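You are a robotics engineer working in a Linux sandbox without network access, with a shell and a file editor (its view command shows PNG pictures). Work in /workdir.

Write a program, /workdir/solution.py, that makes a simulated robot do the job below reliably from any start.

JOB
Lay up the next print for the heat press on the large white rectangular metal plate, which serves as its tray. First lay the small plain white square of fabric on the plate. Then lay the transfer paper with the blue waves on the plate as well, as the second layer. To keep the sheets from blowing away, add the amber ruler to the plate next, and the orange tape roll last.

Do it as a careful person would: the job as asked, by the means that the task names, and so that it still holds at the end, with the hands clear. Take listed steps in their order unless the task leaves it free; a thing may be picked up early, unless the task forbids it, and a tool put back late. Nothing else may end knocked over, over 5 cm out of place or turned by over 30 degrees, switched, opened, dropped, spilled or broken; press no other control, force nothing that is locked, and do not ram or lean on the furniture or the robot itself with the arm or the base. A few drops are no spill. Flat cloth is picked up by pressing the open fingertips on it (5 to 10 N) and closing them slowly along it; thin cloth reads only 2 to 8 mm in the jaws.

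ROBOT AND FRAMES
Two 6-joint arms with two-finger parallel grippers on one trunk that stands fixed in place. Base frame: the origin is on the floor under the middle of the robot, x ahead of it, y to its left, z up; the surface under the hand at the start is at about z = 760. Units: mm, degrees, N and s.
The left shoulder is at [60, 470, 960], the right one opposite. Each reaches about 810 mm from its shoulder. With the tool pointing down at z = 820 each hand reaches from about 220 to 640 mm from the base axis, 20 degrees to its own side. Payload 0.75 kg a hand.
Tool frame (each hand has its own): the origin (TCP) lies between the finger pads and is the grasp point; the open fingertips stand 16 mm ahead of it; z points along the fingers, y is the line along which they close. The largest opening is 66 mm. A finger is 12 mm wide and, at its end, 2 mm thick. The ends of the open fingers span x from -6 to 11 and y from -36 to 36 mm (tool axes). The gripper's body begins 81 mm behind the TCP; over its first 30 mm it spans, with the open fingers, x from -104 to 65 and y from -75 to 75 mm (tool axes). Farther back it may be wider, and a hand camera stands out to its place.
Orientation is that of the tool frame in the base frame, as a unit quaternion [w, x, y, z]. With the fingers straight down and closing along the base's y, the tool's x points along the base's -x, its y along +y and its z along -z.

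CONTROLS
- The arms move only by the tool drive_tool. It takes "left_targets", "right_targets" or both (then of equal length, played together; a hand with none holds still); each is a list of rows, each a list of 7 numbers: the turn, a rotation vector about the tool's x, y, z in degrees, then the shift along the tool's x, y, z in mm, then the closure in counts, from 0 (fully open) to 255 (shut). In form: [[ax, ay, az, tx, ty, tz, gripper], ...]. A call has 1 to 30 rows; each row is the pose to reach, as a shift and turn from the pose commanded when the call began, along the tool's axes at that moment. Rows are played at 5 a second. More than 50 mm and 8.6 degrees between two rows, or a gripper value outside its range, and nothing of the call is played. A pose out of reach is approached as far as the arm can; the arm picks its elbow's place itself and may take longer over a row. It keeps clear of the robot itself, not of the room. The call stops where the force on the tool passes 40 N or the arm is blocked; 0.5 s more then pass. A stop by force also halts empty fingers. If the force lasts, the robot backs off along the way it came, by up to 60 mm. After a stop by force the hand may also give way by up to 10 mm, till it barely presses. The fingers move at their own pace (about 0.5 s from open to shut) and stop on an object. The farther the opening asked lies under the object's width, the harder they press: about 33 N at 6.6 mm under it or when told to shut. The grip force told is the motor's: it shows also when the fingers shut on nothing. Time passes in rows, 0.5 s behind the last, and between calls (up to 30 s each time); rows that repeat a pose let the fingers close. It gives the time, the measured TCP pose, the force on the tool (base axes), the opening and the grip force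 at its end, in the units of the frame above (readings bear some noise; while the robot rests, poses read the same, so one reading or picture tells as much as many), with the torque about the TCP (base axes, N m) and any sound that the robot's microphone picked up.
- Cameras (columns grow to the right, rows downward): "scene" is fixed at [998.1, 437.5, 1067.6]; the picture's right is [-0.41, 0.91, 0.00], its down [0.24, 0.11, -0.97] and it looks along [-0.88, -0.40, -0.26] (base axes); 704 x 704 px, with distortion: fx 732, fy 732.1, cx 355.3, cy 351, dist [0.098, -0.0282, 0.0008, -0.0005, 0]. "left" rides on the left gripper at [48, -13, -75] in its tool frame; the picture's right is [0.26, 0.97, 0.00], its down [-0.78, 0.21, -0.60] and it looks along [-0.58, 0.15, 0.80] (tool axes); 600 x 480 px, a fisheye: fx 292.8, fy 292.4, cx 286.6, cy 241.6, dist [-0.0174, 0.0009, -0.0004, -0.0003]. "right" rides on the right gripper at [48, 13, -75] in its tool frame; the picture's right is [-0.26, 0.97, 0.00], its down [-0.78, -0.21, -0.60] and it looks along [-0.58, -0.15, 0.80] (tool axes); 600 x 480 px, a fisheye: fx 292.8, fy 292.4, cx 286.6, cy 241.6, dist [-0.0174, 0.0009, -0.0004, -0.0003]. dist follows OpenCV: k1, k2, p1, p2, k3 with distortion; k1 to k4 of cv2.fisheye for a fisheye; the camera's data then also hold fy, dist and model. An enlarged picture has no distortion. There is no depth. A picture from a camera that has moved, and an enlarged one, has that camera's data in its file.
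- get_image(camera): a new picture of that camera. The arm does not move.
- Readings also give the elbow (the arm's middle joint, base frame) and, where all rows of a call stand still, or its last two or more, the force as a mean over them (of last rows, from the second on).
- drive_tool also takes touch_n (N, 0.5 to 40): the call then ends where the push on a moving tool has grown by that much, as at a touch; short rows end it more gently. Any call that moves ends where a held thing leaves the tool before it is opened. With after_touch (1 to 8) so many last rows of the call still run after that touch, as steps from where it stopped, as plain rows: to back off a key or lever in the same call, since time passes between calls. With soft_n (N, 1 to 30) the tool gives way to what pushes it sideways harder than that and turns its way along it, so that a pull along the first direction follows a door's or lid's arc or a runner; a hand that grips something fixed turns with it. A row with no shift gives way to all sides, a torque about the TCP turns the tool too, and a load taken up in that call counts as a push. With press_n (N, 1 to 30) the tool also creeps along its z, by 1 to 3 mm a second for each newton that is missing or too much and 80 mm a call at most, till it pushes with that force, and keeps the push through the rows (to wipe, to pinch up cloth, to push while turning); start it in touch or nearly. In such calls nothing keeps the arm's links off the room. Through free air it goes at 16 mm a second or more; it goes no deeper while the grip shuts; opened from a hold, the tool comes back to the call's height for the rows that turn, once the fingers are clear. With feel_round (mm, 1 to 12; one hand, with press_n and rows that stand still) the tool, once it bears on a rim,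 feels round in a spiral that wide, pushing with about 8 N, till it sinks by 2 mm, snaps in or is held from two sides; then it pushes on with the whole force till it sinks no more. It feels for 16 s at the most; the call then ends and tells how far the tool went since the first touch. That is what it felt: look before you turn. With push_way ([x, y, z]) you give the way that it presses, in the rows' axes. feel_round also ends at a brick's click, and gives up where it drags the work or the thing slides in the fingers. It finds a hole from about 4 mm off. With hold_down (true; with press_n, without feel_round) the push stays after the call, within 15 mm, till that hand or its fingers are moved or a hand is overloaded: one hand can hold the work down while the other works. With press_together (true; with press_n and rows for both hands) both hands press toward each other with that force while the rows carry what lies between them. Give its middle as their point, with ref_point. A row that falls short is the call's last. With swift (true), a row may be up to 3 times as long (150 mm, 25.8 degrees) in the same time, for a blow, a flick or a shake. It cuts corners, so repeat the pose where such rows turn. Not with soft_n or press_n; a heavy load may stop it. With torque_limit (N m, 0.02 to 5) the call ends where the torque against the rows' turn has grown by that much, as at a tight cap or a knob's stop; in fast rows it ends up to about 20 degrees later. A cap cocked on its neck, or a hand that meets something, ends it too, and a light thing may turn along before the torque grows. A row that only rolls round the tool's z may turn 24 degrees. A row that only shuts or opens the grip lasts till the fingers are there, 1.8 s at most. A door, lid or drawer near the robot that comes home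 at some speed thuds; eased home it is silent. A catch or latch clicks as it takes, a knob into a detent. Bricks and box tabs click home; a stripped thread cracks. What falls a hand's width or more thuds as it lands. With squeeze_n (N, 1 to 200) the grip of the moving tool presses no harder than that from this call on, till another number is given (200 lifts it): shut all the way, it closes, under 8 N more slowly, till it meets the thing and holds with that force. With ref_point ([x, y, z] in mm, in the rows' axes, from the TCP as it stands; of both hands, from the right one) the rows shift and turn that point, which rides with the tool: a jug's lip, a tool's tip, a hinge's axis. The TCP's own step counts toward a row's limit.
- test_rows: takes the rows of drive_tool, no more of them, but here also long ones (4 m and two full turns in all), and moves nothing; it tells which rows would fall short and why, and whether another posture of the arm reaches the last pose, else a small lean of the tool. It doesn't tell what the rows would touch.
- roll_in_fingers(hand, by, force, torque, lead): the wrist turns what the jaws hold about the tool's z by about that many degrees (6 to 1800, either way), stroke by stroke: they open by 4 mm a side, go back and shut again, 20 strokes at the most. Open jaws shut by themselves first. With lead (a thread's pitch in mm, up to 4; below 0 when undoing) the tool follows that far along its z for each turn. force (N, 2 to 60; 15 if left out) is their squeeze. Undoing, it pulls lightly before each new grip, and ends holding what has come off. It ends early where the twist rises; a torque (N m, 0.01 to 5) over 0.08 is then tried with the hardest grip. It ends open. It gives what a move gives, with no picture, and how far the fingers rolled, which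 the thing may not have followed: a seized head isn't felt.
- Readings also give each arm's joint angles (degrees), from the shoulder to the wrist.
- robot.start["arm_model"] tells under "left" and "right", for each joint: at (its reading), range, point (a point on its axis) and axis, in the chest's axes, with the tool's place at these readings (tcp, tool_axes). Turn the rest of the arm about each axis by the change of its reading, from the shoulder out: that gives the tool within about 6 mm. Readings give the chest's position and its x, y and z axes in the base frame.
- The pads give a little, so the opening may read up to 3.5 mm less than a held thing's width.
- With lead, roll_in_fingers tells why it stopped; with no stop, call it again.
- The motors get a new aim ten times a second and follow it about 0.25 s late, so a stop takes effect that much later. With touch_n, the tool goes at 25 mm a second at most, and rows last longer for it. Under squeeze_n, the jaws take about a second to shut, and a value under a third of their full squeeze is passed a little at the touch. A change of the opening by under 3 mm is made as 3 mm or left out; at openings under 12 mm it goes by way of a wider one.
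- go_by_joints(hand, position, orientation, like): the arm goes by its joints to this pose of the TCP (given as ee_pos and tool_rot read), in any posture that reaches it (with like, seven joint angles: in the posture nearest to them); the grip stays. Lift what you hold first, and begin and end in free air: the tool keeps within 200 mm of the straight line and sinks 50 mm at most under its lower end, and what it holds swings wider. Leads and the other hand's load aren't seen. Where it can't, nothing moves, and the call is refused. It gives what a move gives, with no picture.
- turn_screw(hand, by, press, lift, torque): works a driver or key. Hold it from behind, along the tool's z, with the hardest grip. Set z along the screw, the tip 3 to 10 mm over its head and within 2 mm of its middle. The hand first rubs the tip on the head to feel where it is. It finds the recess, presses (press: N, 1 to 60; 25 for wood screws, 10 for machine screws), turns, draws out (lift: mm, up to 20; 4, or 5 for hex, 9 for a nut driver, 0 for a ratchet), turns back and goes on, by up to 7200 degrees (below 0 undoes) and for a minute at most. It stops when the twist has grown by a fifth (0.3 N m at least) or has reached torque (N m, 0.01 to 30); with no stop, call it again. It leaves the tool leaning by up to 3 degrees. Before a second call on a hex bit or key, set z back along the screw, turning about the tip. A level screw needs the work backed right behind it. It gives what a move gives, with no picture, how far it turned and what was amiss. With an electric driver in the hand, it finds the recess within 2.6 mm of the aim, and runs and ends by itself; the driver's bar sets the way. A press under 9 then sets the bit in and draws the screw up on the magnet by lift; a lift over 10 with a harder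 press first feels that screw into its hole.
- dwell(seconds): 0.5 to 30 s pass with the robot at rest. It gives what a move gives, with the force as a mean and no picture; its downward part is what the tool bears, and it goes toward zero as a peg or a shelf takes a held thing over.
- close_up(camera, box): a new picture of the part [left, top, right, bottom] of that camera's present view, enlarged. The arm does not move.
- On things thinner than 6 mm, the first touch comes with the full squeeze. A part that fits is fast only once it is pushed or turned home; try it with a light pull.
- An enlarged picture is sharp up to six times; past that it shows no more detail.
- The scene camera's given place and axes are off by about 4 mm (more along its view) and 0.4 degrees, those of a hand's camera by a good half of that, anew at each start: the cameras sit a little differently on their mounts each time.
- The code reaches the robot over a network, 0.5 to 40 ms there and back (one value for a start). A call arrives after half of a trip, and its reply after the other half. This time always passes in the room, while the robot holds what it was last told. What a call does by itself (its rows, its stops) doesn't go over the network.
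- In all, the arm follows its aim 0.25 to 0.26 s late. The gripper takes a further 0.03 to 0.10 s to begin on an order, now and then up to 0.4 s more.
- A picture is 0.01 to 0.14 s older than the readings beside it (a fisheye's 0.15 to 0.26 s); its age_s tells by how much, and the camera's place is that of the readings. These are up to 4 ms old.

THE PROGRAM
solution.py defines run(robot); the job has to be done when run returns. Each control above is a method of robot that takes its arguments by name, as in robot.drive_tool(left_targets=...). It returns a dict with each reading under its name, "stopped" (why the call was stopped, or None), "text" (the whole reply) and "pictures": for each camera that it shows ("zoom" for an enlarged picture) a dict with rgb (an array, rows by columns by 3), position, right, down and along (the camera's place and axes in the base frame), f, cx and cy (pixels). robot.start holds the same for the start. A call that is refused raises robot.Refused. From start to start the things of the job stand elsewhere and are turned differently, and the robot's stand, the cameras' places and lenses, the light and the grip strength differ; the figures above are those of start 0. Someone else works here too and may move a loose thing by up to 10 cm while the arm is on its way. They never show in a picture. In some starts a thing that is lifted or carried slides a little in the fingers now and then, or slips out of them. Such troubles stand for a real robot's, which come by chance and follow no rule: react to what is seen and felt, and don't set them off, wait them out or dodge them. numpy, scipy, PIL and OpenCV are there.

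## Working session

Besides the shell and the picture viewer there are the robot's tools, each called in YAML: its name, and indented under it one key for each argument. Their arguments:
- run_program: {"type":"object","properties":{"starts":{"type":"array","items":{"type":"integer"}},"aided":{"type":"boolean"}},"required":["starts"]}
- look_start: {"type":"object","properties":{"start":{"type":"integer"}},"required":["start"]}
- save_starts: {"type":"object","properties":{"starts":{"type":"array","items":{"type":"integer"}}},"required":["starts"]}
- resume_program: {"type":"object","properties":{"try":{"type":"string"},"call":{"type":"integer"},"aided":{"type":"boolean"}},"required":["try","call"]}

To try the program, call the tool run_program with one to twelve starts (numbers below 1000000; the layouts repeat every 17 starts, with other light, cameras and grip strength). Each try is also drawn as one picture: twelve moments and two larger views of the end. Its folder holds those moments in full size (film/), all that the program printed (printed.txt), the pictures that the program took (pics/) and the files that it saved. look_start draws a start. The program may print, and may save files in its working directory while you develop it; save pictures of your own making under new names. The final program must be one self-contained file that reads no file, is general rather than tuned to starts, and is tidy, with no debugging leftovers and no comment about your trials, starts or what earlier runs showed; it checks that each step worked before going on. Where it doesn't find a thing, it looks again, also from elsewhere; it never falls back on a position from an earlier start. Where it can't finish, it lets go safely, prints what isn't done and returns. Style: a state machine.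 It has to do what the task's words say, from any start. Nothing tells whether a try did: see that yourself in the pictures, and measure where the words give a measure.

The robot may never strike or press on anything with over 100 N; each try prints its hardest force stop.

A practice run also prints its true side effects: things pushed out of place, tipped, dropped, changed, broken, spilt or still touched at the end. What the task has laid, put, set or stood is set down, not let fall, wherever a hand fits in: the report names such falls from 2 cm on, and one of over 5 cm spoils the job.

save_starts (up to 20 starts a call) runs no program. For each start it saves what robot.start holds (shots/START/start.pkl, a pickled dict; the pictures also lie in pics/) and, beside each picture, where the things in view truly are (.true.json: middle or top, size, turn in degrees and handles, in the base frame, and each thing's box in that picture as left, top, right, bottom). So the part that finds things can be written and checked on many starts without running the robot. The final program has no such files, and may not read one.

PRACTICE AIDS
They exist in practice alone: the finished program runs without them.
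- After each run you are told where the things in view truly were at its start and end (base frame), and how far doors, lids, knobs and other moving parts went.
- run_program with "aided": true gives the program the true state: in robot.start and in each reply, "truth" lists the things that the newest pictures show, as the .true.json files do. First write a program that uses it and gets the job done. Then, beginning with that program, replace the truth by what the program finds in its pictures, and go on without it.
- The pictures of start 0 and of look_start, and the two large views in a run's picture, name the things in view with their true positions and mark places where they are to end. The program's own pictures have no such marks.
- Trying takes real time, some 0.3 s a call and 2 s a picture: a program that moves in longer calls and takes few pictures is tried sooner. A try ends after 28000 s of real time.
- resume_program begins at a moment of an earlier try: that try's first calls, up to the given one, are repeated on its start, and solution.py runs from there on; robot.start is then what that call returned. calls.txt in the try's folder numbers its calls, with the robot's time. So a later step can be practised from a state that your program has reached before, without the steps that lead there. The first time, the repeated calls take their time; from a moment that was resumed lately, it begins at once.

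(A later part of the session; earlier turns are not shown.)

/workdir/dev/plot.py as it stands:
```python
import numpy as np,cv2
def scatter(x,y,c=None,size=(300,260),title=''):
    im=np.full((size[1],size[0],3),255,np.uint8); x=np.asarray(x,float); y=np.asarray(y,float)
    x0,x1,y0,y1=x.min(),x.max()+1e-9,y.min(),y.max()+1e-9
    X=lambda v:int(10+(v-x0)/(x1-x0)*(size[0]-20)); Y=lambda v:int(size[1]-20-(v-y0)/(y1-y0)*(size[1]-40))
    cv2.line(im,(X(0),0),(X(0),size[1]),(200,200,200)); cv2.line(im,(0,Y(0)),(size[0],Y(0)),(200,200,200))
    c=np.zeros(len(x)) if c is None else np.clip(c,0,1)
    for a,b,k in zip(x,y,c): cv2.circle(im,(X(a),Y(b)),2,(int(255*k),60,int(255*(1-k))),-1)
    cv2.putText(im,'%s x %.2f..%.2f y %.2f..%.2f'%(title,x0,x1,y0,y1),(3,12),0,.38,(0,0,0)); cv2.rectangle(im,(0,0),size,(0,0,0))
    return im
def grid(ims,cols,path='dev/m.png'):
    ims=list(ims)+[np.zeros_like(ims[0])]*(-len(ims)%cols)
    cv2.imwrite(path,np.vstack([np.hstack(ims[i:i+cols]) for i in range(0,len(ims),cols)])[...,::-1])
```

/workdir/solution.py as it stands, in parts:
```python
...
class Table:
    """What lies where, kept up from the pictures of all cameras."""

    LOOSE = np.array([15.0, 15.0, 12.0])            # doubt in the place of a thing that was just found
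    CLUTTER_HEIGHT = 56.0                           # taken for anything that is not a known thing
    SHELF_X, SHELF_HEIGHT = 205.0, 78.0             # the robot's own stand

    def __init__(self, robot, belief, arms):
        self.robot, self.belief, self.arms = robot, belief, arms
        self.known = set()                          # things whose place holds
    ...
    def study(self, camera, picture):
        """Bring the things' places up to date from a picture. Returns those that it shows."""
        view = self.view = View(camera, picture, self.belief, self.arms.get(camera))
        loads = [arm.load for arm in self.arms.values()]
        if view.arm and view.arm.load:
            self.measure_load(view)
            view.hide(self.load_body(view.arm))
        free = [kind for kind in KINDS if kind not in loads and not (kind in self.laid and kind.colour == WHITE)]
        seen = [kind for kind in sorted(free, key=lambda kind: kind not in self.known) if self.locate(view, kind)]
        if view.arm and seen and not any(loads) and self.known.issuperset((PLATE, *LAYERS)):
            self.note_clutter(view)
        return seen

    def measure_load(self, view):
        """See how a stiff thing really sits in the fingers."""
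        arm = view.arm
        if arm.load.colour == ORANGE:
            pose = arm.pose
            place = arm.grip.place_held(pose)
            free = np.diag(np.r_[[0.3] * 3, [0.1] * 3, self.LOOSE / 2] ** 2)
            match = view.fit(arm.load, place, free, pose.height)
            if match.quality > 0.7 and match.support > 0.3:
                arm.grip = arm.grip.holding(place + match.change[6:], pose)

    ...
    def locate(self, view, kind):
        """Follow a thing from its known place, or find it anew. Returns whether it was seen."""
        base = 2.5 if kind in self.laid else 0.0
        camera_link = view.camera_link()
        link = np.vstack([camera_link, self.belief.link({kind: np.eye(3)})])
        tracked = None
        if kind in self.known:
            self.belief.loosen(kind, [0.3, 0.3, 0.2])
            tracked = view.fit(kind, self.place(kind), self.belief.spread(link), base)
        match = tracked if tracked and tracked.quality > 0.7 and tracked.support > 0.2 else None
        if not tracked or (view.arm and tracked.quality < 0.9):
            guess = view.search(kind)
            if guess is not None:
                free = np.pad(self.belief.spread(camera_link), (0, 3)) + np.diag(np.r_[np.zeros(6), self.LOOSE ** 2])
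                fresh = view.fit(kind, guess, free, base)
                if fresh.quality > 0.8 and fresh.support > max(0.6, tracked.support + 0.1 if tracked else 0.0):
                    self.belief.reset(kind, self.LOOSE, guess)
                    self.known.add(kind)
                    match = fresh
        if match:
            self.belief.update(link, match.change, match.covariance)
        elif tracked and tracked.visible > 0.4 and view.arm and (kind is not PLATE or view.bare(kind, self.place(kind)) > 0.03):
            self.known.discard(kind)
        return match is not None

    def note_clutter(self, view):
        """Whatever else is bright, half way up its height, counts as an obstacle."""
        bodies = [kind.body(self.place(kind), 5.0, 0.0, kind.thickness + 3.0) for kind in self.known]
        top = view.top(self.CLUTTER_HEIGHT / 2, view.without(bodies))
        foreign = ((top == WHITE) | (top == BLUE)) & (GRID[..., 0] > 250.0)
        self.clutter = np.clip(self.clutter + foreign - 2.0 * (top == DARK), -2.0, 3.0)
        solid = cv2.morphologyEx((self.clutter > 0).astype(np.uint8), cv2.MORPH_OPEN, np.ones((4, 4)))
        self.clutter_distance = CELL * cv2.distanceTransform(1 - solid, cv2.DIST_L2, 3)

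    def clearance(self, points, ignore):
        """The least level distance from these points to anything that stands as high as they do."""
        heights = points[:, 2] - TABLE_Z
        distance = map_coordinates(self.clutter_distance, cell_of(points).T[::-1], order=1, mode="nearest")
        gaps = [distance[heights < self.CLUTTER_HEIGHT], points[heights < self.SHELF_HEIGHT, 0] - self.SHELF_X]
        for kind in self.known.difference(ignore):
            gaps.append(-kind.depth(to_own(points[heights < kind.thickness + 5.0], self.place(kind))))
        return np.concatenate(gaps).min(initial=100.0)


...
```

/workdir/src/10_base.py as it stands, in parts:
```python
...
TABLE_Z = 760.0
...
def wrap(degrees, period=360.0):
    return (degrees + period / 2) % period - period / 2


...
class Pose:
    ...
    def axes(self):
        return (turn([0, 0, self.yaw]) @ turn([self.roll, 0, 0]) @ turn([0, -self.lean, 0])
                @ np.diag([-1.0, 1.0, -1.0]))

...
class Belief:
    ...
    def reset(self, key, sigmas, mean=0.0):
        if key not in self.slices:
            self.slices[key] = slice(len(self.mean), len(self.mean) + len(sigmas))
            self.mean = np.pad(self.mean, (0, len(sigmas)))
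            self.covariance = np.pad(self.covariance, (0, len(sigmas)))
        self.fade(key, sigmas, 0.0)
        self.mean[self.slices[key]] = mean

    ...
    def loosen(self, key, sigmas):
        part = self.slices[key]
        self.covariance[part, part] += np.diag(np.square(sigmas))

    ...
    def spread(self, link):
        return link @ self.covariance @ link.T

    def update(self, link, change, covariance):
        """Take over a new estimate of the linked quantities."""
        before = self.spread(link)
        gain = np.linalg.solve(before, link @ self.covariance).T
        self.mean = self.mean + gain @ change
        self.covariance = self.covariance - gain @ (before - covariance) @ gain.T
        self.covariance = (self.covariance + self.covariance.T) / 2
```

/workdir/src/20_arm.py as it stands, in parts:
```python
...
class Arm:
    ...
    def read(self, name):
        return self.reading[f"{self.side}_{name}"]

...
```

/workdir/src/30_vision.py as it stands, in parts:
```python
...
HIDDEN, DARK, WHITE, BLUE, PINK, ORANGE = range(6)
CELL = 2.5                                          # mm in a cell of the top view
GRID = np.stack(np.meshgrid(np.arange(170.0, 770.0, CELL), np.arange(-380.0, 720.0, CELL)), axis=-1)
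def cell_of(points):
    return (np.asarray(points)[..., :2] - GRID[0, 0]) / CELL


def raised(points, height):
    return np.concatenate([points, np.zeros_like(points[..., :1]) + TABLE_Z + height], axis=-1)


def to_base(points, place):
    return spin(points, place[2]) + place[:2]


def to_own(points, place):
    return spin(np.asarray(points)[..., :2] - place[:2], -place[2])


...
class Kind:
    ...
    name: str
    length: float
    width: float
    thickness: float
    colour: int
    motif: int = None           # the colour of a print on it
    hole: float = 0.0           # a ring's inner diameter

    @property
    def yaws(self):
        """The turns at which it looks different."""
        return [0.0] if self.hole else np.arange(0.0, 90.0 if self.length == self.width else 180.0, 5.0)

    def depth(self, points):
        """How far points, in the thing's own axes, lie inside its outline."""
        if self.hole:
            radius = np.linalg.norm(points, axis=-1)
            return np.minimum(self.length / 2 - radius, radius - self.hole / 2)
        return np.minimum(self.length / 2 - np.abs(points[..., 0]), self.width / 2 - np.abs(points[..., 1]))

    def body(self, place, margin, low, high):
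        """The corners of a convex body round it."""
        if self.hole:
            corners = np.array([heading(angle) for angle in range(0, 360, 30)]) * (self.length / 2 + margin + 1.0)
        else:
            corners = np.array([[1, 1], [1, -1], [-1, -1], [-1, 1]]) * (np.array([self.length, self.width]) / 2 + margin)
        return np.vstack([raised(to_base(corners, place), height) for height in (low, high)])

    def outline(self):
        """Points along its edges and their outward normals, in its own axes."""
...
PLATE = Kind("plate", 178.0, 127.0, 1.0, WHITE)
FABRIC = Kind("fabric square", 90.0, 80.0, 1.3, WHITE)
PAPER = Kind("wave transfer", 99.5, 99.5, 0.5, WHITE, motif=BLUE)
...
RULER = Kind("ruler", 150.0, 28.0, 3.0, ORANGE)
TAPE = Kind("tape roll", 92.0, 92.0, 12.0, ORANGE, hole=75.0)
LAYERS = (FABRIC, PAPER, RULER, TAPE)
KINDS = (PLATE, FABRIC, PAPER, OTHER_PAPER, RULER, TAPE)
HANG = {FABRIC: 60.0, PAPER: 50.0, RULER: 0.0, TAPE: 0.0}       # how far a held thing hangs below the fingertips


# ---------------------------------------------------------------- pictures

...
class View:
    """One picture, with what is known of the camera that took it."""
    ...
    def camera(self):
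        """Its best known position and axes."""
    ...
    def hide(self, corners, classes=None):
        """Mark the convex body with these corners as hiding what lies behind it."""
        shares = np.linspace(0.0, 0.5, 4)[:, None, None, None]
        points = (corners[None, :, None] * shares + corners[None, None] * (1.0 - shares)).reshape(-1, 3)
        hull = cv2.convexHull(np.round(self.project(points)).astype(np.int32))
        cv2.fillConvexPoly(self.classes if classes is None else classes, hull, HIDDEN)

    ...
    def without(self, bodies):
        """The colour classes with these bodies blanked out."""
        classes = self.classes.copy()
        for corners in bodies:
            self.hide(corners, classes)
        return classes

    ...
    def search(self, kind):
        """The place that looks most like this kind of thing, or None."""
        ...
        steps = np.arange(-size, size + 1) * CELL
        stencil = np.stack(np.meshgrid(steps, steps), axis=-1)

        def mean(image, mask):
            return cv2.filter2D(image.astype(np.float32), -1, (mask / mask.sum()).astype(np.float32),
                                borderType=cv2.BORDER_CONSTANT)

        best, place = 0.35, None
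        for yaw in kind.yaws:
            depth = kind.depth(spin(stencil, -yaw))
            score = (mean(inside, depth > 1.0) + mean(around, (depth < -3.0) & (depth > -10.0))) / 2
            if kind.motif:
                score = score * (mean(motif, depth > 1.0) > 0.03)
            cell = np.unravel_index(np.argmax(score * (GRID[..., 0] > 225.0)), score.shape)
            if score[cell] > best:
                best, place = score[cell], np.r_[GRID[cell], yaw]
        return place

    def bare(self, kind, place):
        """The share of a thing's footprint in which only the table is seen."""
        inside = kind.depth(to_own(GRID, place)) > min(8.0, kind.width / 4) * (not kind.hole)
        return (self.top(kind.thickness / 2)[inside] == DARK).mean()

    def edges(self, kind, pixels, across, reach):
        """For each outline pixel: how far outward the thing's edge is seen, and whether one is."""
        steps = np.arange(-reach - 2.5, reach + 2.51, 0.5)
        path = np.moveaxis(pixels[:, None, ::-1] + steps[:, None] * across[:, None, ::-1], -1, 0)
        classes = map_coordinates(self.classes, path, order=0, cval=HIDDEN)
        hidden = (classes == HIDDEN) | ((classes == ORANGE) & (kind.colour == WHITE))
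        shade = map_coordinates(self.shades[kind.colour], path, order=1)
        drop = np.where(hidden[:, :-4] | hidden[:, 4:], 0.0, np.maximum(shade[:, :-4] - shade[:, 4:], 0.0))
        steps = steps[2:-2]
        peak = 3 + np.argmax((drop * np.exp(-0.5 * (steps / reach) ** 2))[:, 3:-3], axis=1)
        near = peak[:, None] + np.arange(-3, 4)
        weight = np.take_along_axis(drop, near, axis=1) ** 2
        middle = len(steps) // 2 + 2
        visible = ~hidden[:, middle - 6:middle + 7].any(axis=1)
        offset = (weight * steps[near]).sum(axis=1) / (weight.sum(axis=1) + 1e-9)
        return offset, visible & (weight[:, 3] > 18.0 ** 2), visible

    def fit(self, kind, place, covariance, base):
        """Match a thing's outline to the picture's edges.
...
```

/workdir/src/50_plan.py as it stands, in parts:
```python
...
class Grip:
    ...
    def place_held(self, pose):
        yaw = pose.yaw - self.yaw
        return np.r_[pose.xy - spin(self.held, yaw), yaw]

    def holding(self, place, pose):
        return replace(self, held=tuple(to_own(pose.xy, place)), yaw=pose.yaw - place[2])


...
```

View /workdir/dev/m.png

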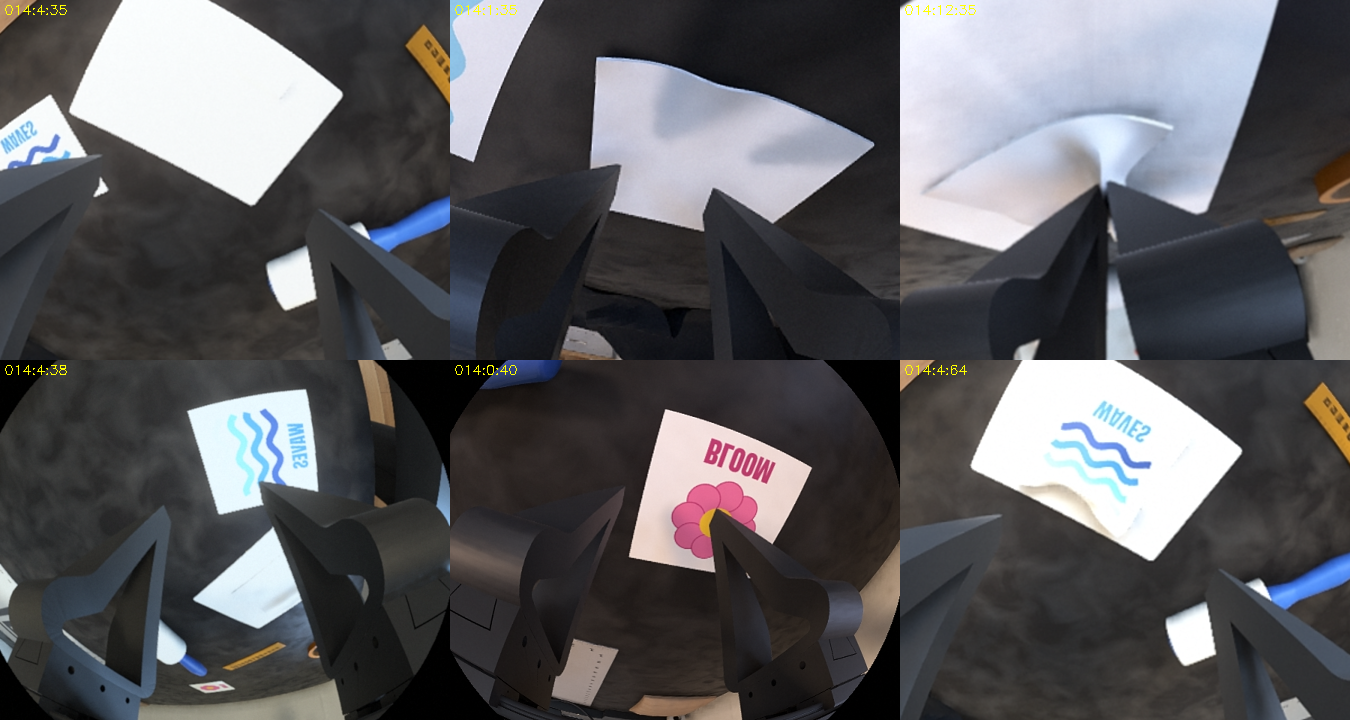

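```bash
cd /workdir && python - <<'E'
import re
p='src/30_vision.py'; s=open(p).read()
old=s[s.index("    def bare(self, kind, place):"):s.index("    def edges(self")]
new='''    def colours(self, kind, place):
        """The share of each colour class in a thing's footprint."""
        inside = kind.depth(to_own(GRID, place)) > min(8.0, kind.width / 5) * (not kind.hole)
        return np.bincount(self.top(kind.thickness / 2)[inside], minlength=ORANGE + 1) / max(inside.sum(), 1)

'''
s=s.replace(old,new)
s=s.replace('''    @property
    def yaws(self):
        """The turns at which it looks different."""
        return [0.0] if self.hole else np.arange(0.0, 90.0 if self.length == self.width else 180.0, 5.0)
''','''    @property
    def period(self):
        """The turn after which its outline is the same again."""
        return 5.0 if self.hole else 90.0 if self.length == self.width else 180.0
''')
s=s.replace("for yaw in kind.yaws:","for yaw in np.arange(0.0, kind.period, 5.0):")
open(p,'w').write(s)
E
cat > src/40_table.py <<'E'


# ---------------------------------------------------------------- the table

class Table:
    """What lies where, kept up from the pictures of all cameras."""

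    LOOSE = np.array([15.0, 15.0, 12.0])            # doubt in the place of a thing that was just found
    CLUTTER_HEIGHT = 56.0                           # taken for anything that is not a known thing
    SHELF_X, SHELF_HEIGHT = 205.0, 78.0             # the robot's own stand

    def __init__(self, robot, belief, arms):
        self.robot, self.belief, self.arms = robot, belief, arms
        self.known = set()                          # things whose place holds
        self.shapes = {kind: kind for kind in KINDS}    # their outlines as they lie; a sheet may be folded
        self.laid = []                              # things on the plate, from the bottom up
        self.creases = set()                        # where the paper was pinched, in its own axes
        self.clutter = np.zeros(GRID.shape[:2])     # evidence of other things
        self.clutter_distance = np.full(GRID.shape[:2], 1000.0)
        self.view = None
        belief.reset(("scene", "mount"), [8.0] * 3 + [0.6] * 3)
        for side in arms:
            belief.reset((side, "mount"), [2.0] * 3 + [0.22] * 3)
        for kind in KINDS:
            belief.reset(kind, self.LOOSE, [400.0, 150.0, 0.0])

    def place(self, kind):
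        return self.belief[kind].copy()

    def on_plate(self, kind):
        """A thing's place in the plate's axes."""
        place, plate = self.place(kind), self.place(PLATE)
        return np.r_[to_own(place, plate), place[2] - plate[2]]

    def overhang(self, kind):
        """How far a thing's outline stands out beyond the plate's."""
        return -PLATE.depth(to_base(kind.outline()[0], self.on_plate(kind))).min()

    def expect(self, kind, place, shape=None):
        self.belief.reset(kind, self.LOOSE / 2, place)
        self.shapes[kind] = shape or kind
        self.known.add(kind)

    # -- looking

    def look(self, camera):
        return self.study(camera, self.robot.get_image(camera=camera)["pictures"][camera])

    def study(self, camera, picture):
        """Bring the things' places up to date from a picture. Returns those that it shows."""
        view = self.view = View(camera, picture, self.belief, self.arms.get(camera))
        loads = [arm.load for arm in self.arms.values()]
        if view.arm and view.arm.load:
            self.measure_load(view)
            view.hide(self.load_body(view.arm))
        free = [kind for kind in KINDS if kind not in loads and not (kind in self.laid and kind in SHEETS)]
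        seen = [kind for kind in sorted(free, key=lambda kind: kind not in self.known) if self.locate(view, kind)]
        if view.arm and seen and not any(loads) and self.known.issuperset((PLATE, *LAYERS)):
            self.note_clutter(view)
        return seen

    def measure_load(self, view):
        """See how a stiff thing really sits in the fingers."""
        arm = view.arm
        if arm.load not in SHEETS:
            pose = arm.pose
            place = arm.grip.place_held(pose)
            free = np.diag(np.r_[[0.3] * 3, [0.1] * 3, self.LOOSE / 2] ** 2)
            match = view.fit(arm.load, place, free, pose.height)
            if match.quality > 0.7 and match.support > 0.3:
                arm.grip = arm.grip.holding(place + match.change[6:], pose)

    @staticmethod
    def load_body(arm):
        pose, kind = arm.pose, arm.load
        if kind is FABRIC:
            curtain = replace(kind, width=30.0)
            return curtain.body(np.r_[pose.xy, pose.yaw], 4.0, max(pose.height - HANG[kind], 0.0), pose.height)
        if kind is PAPER:
            return kind.body(arm.grip.place_held(pose), 12.0, max(pose.height - HANG[kind], 0.0), pose.height)
        return kind.body(arm.grip.place_held(pose), 4.0, pose.height - 3.0, pose.height + kind.thickness + 3.0)

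    def base(self, kind, place):
        """How high the underside of a thing is if it lies at this place."""
        on_sheets = self.laid and kind not in (PLATE, *SHEETS) and PLATE.depth(to_own(place, self.place(PLATE))) > 0
        return STACK_HEIGHT + 1.5 * (kind is TAPE) if on_sheets else 0.0

    def locate(self, view, kind):
        """Follow a thing from its known place, or find it anew. Returns whether it was seen."""
        camera_link = view.camera_link()
        link = np.vstack([camera_link, self.belief.link({kind: np.eye(3)})])
        place, match, least = self.place(kind), None, 0.6
        doubtful = kind not in self.known or self.shapes[kind] is not kind
        if not doubtful:
            self.belief.loosen(kind, [0.3, 0.3, 0.2])
            tracked = view.fit(kind, place, self.belief.spread(link), self.base(kind, place))
            if tracked.quality > 0.7 and tracked.support > 0.2:
                match = tracked
            doubtful = view.arm and tracked.quality < 0.9 and tracked.visible > 0.35
            least = max(least, tracked.support + 0.1)
        guess = view.search(kind) if doubtful else None
        if guess is not None and (kind not in self.known or np.linalg.norm((guess - place)[:2]) < 130.0):
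            guess[2] = place[2] + wrap(guess[2] - place[2], kind.period)
            free = np.pad(self.belief.spread(camera_link), (0, 3)) + np.diag(np.r_[np.zeros(6), self.LOOSE ** 2])
            fresh = view.fit(kind, guess, free, self.base(kind, guess))
            if fresh.quality > 0.8 and fresh.support > least and self.may_be(view, kind, guess):
                self.expect(kind, guess)
                self.belief.reset(kind, self.LOOSE, guess)
                match = fresh
        if match:
            self.belief.update(link, match.change, match.covariance)
        if kind in self.known and view.arm and self.belied(view, kind, match):
            self.known.discard(kind)
        return match is not None and kind in self.known

    def may_be(self, view, kind, place):
        """Whether what was matched here bears the right print, and is not some other known thing."""
        if kind.colour != WHITE or kind is PLATE:
            return True
        colours = view.colours(kind, place)
        wrong = sum(colours[colour] for colour in (BLUE, PINK) if colour != kind.motif)
        printed = colours[kind.motif] > max(0.03, 3.0 * wrong) if kind.motif else wrong < 0.03
        return printed and all(np.linalg.norm((self.place(other) - place)[:2]) > 30.0
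                               for other in self.known if other is not kind and other.colour == WHITE)

    def belied(self, view, kind, match):
        """Whether a near picture shows bare table, or the wrong print, where a thing should be."""
        place = self.place(kind)
        if np.linalg.norm(view.camera()[0] - raised(place[:2], 0.0)) > 380.0:
            return False
        colours = view.colours(self.shapes[kind], place)
        misprinted = kind in SHEETS and colours[PINK] + colours[BLUE] * (kind is FABRIC) > 0.1
        return misprinted or (not match and colours[DARK] > (0.05 if kind is PLATE else 0.3))

    def locate_roughly(self, kind):
        """Take an unexplained patch of a thing's colour for it: it may lie folded, tilted or overlapped."""
        view, last = self.view, self.place(kind)
        if kind not in SHEETS:
            place = view.search(kind)
            if place is not None:
                self.expect(kind, place)
            return place is not None
        others = [other.body(self.place(other), 3.0, 0.0, other.thickness + 1.0)
                  for other in self.known if other is not kind and other.colour == WHITE]
        top = view.top(2.0, view.without(others))
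        own = ((top == WHITE) | (top == BLUE)) & (self.clutter_distance > 10.0) & (GRID[..., 0] > 205.0)
        count, labels = cv2.connectedComponents(cv2.morphologyEx(own.astype(np.uint8), cv2.MORPH_OPEN, np.ones((4, 4))))
        for label in sorted(range(1, count), key=lambda label: -(labels == label).sum()):
            points = GRID[labels == label]
            share = len(points) * CELL ** 2 / (kind.length * kind.width)
            blue = (top[labels == label] == BLUE).mean()
            if 0.15 < share < 1.5 and blue < (0.5 if kind.motif else 0.03) \
                    and np.linalg.norm(points.mean(axis=0) - last[:2]) < 130.0:
                centre, size, yaw = cv2.minAreaRect(points.astype(np.float32))
                quarters = round((last[2] - yaw) / 90.0)
                length, width = np.roll(size, quarters) + CELL
                self.expect(kind, np.r_[centre, yaw + 90.0 * quarters], replace(kind, length=length, width=width))
                return True
        return False

    def print_on_plate(self):
        """Where on the plate the latest picture shows the blue waves, or None."""
        points = to_own(GRID[self.view.top(STACK_HEIGHT) == BLUE], self.place(PLATE))
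        points = points[PLATE.depth(points) > 0.0]
        return points.mean(axis=0) if len(points) > 20 else None

    # -- obstacles

    def note_clutter(self, view):
        """Whatever else is bright, half way up its height, counts as an obstacle."""
        bodies = [kind.body(self.place(kind), 20.0 if kind in SHEETS else 5.0, 0.0, kind.thickness + 3.0)
                  for kind in self.known]
        top = view.top(self.CLUTTER_HEIGHT / 2, view.without(bodies))
        foreign = ((top == WHITE) | (top == BLUE)) & (GRID[..., 0] > 250.0)
        self.clutter = np.clip(self.clutter + foreign - 2.0 * (top == DARK), -2.0, 3.0)
        solid = cv2.morphologyEx((self.clutter > 0).astype(np.uint8), cv2.MORPH_OPEN, np.ones((4, 4)))
        self.clutter_distance = CELL * cv2.distanceTransform(1 - solid, cv2.DIST_L2, 3)

    def clearance(self, points, ignore):
        """The least level distance from these points to anything that stands as high as they do."""
        heights = points[:, 2] - TABLE_Z
        distance = map_coordinates(self.clutter_distance, cell_of(points).T[::-1], order=1, mode="nearest")
        gaps = [distance[heights < self.CLUTTER_HEIGHT], points[heights < self.SHELF_HEIGHT, 0] - self.SHELF_X]
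        for kind in self.known.difference(ignore):
            gaps.append(-self.shapes[kind].depth(to_own(points[heights < kind.thickness + 5.0], self.place(kind))))
        return np.concatenate(gaps).min(initial=100.0)
E
python - <<'E'
p='/workdir/src/30_vision.py'; s=open(p).read()
s=s.replace("LAYERS = (FABRIC, PAPER, RULER, TAPE)\n","SHEETS = (FABRIC, PAPER)\nLAYERS = (FABRIC, PAPER, RULER, TAPE)\n")
s=s.replace("hangs below the fingertips\n","hangs below the fingertips\nSTACK_HEIGHT = 3.5                                  # of the plate with both sheets on it\n")
open(p,'w').write(s)
E
cat dev/tp.py dev/tv.py
```

```text
# offline planning on the true layouts
import sys,pickle,glob,json,time,numpy as np
sys.path.insert(0,'.')
import solution as S
N={S.PLATE:'blank photo plate',S.FABRIC:'blank fabric patch',S.PAPER:'wave transfer',S.RULER:'amber ruler',S.TAPE:'heat tape roll'}
class R: pass
for s in map(int,sys.argv[1:]) if sys.argv[1:] else range(17):
    T={}
    for f in glob.glob(f'shots/{s}/pics/*.true.json')+glob.glob(f'shots/{s}/*.true.json'):
        d=json.load(open(f)); d=d if isinstance(d,list) else d.get('things',d)
        for t in d: T[t['name']]=t
    r=R(); r.start=pickle.load(open(f'shots/{s}/start.pkl','rb')); j=S.Job(r); tb=j.table
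    for k,n in N.items():
        t=T[n]
        if 'own_corners' in t: c=np.array(t['own_corners']); p=np.r_[c.mean(0)[:2],S.bearing(c[1]-c[0]+c[2]-c[3])]
        else: p=np.r_[t['centre'][:2],t['yaw']+(90 if k is S.PLATE else 0)]
        tb.expect(k,p)
    o='%2d'%s; t0=time.time()
    for k in S.LAYERS:
        c,p=S.make_plan(k,tb)
        if not p: o+=' | none'; continue
        o+=' | %s %4.1f l%2d/%2d s%d/%d'%(p.arm.side[0],c,p.pick_lean,p.put_lean,p.arm.stretch(p.pick(tb)),p.arm.stretch(p.put(tb)))
        if p.relay: o+=' RELAY %s'%(p.berth,)
        if k is S.PAPER:
            al,ac=S.spin(p.grip.held,p.berth[2]); tb.crease=np.sign(ac) if abs(ac)>abs(al) else 0; o+=' c%2d'%tb.crease
        if k is S.RULER: o+=' v%3d'%p.berth[1]
        tb.expect(k,p.target(tb)); tb.laid.append(k)
    print(o,'%.0fs'%(time.time()-t0))
import sys,pickle,time,glob,json
for f in sorted(glob.glob('src/[1-5]*.py')): exec(open(f).read())
np.set_printoptions(precision=1,suppress=True,linewidth=220)
NAMES={PLATE:'blank photo plate',FABRIC:'blank fabric patch',PAPER:'wave transfer',OTHER_PAPER:'flower transfer',RULER:'amber ruler',TAPE:'heat tape roll'}
PAL=np.array([[60,0,90],[0,0,0],[255,255,255],[0,120,255],[255,80,200],[255,150,0]],np.uint8)
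class Rb: pass
def draw(view,table,seen):
    im=(view.picture['rgb']*.5+PAL[view.classes]*.5).astype(np.uint8)
    for k in table.known:
        p=table.place(k); uv=view.project(raised(spin(k.outline()[0],p[2])+p[:2],k.thickness))
        for u in uv:
            if abs(u).max()<2000: cv2.circle(im,tuple(int(round(v)) for v in u),1,(0,255,0) if k in seen else (255,0,0),-1)
    return im
def setup(st):
    rb=Rb(); rb.start=st; b=Belief(); arms={s:Arm(rb,s,b) for s in('left','right')}; return b,arms,Table(rb,b,arms)
def report(tag,h,table,seen,truth,t0):
    print('%-10s %s %.1fs'%(tag[:10],h[0],time.time()-t0),' '.join('%s %s'%(k.name[:3],table.place(k)[:2]-truth[NAMES[k]]['centre'][:2] if NAMES[k] in truth else '?') for k in seen),'| unknown',[k.name[:3] for k in KINDS if k not in table.known])
if __name__=='__main__':
  for run in sys.argv[1:]:
    ims=[]
    if 'shots' in run:
        st=pickle.load(open(run+'/start.pkl','rb')); rec=[]; truth={t['name']:t for c in('scene','left','right') for t in json.load(open(f'{run}/pics/000_{c}.true.json'))['things']}
    else:
        st,rec=pickle.load(open(run+'/log.pkl','rb')); truth={t['name']:t for t in st['truth']}
    b,arms,table=setup(st); print('==',run)
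    for tag,h,rep,pic,tr in [('start',c,st,st['pictures'][c],None) for c in('right','left','scene')]+rec:
        for t in tr or []: truth[t['name']]=t
        if h in arms:
            a=arms[h]; q=a.angles; a.reading=rep; b.fade((h,'trim'),a.TRIM_SIGMAS,math.exp(-abs(a.angles-q).sum()/80))
        t0=time.time(); seen=table.study(h,pic); view=table.view; report(tag,h,table,seen,truth,t0); ims.append(cv2.resize(draw(view,table,seen),(400,320)))
    for h in arms: print(h,b[h,'offsets'],np.round(b[h,'mount'],2).tolist(),np.round(np.sqrt(np.diag(b.covariance))[b.slices[h,'mount']],2).tolist())
    exec(open('dev/plot.py').read()); grid(ims[:16],4)
```

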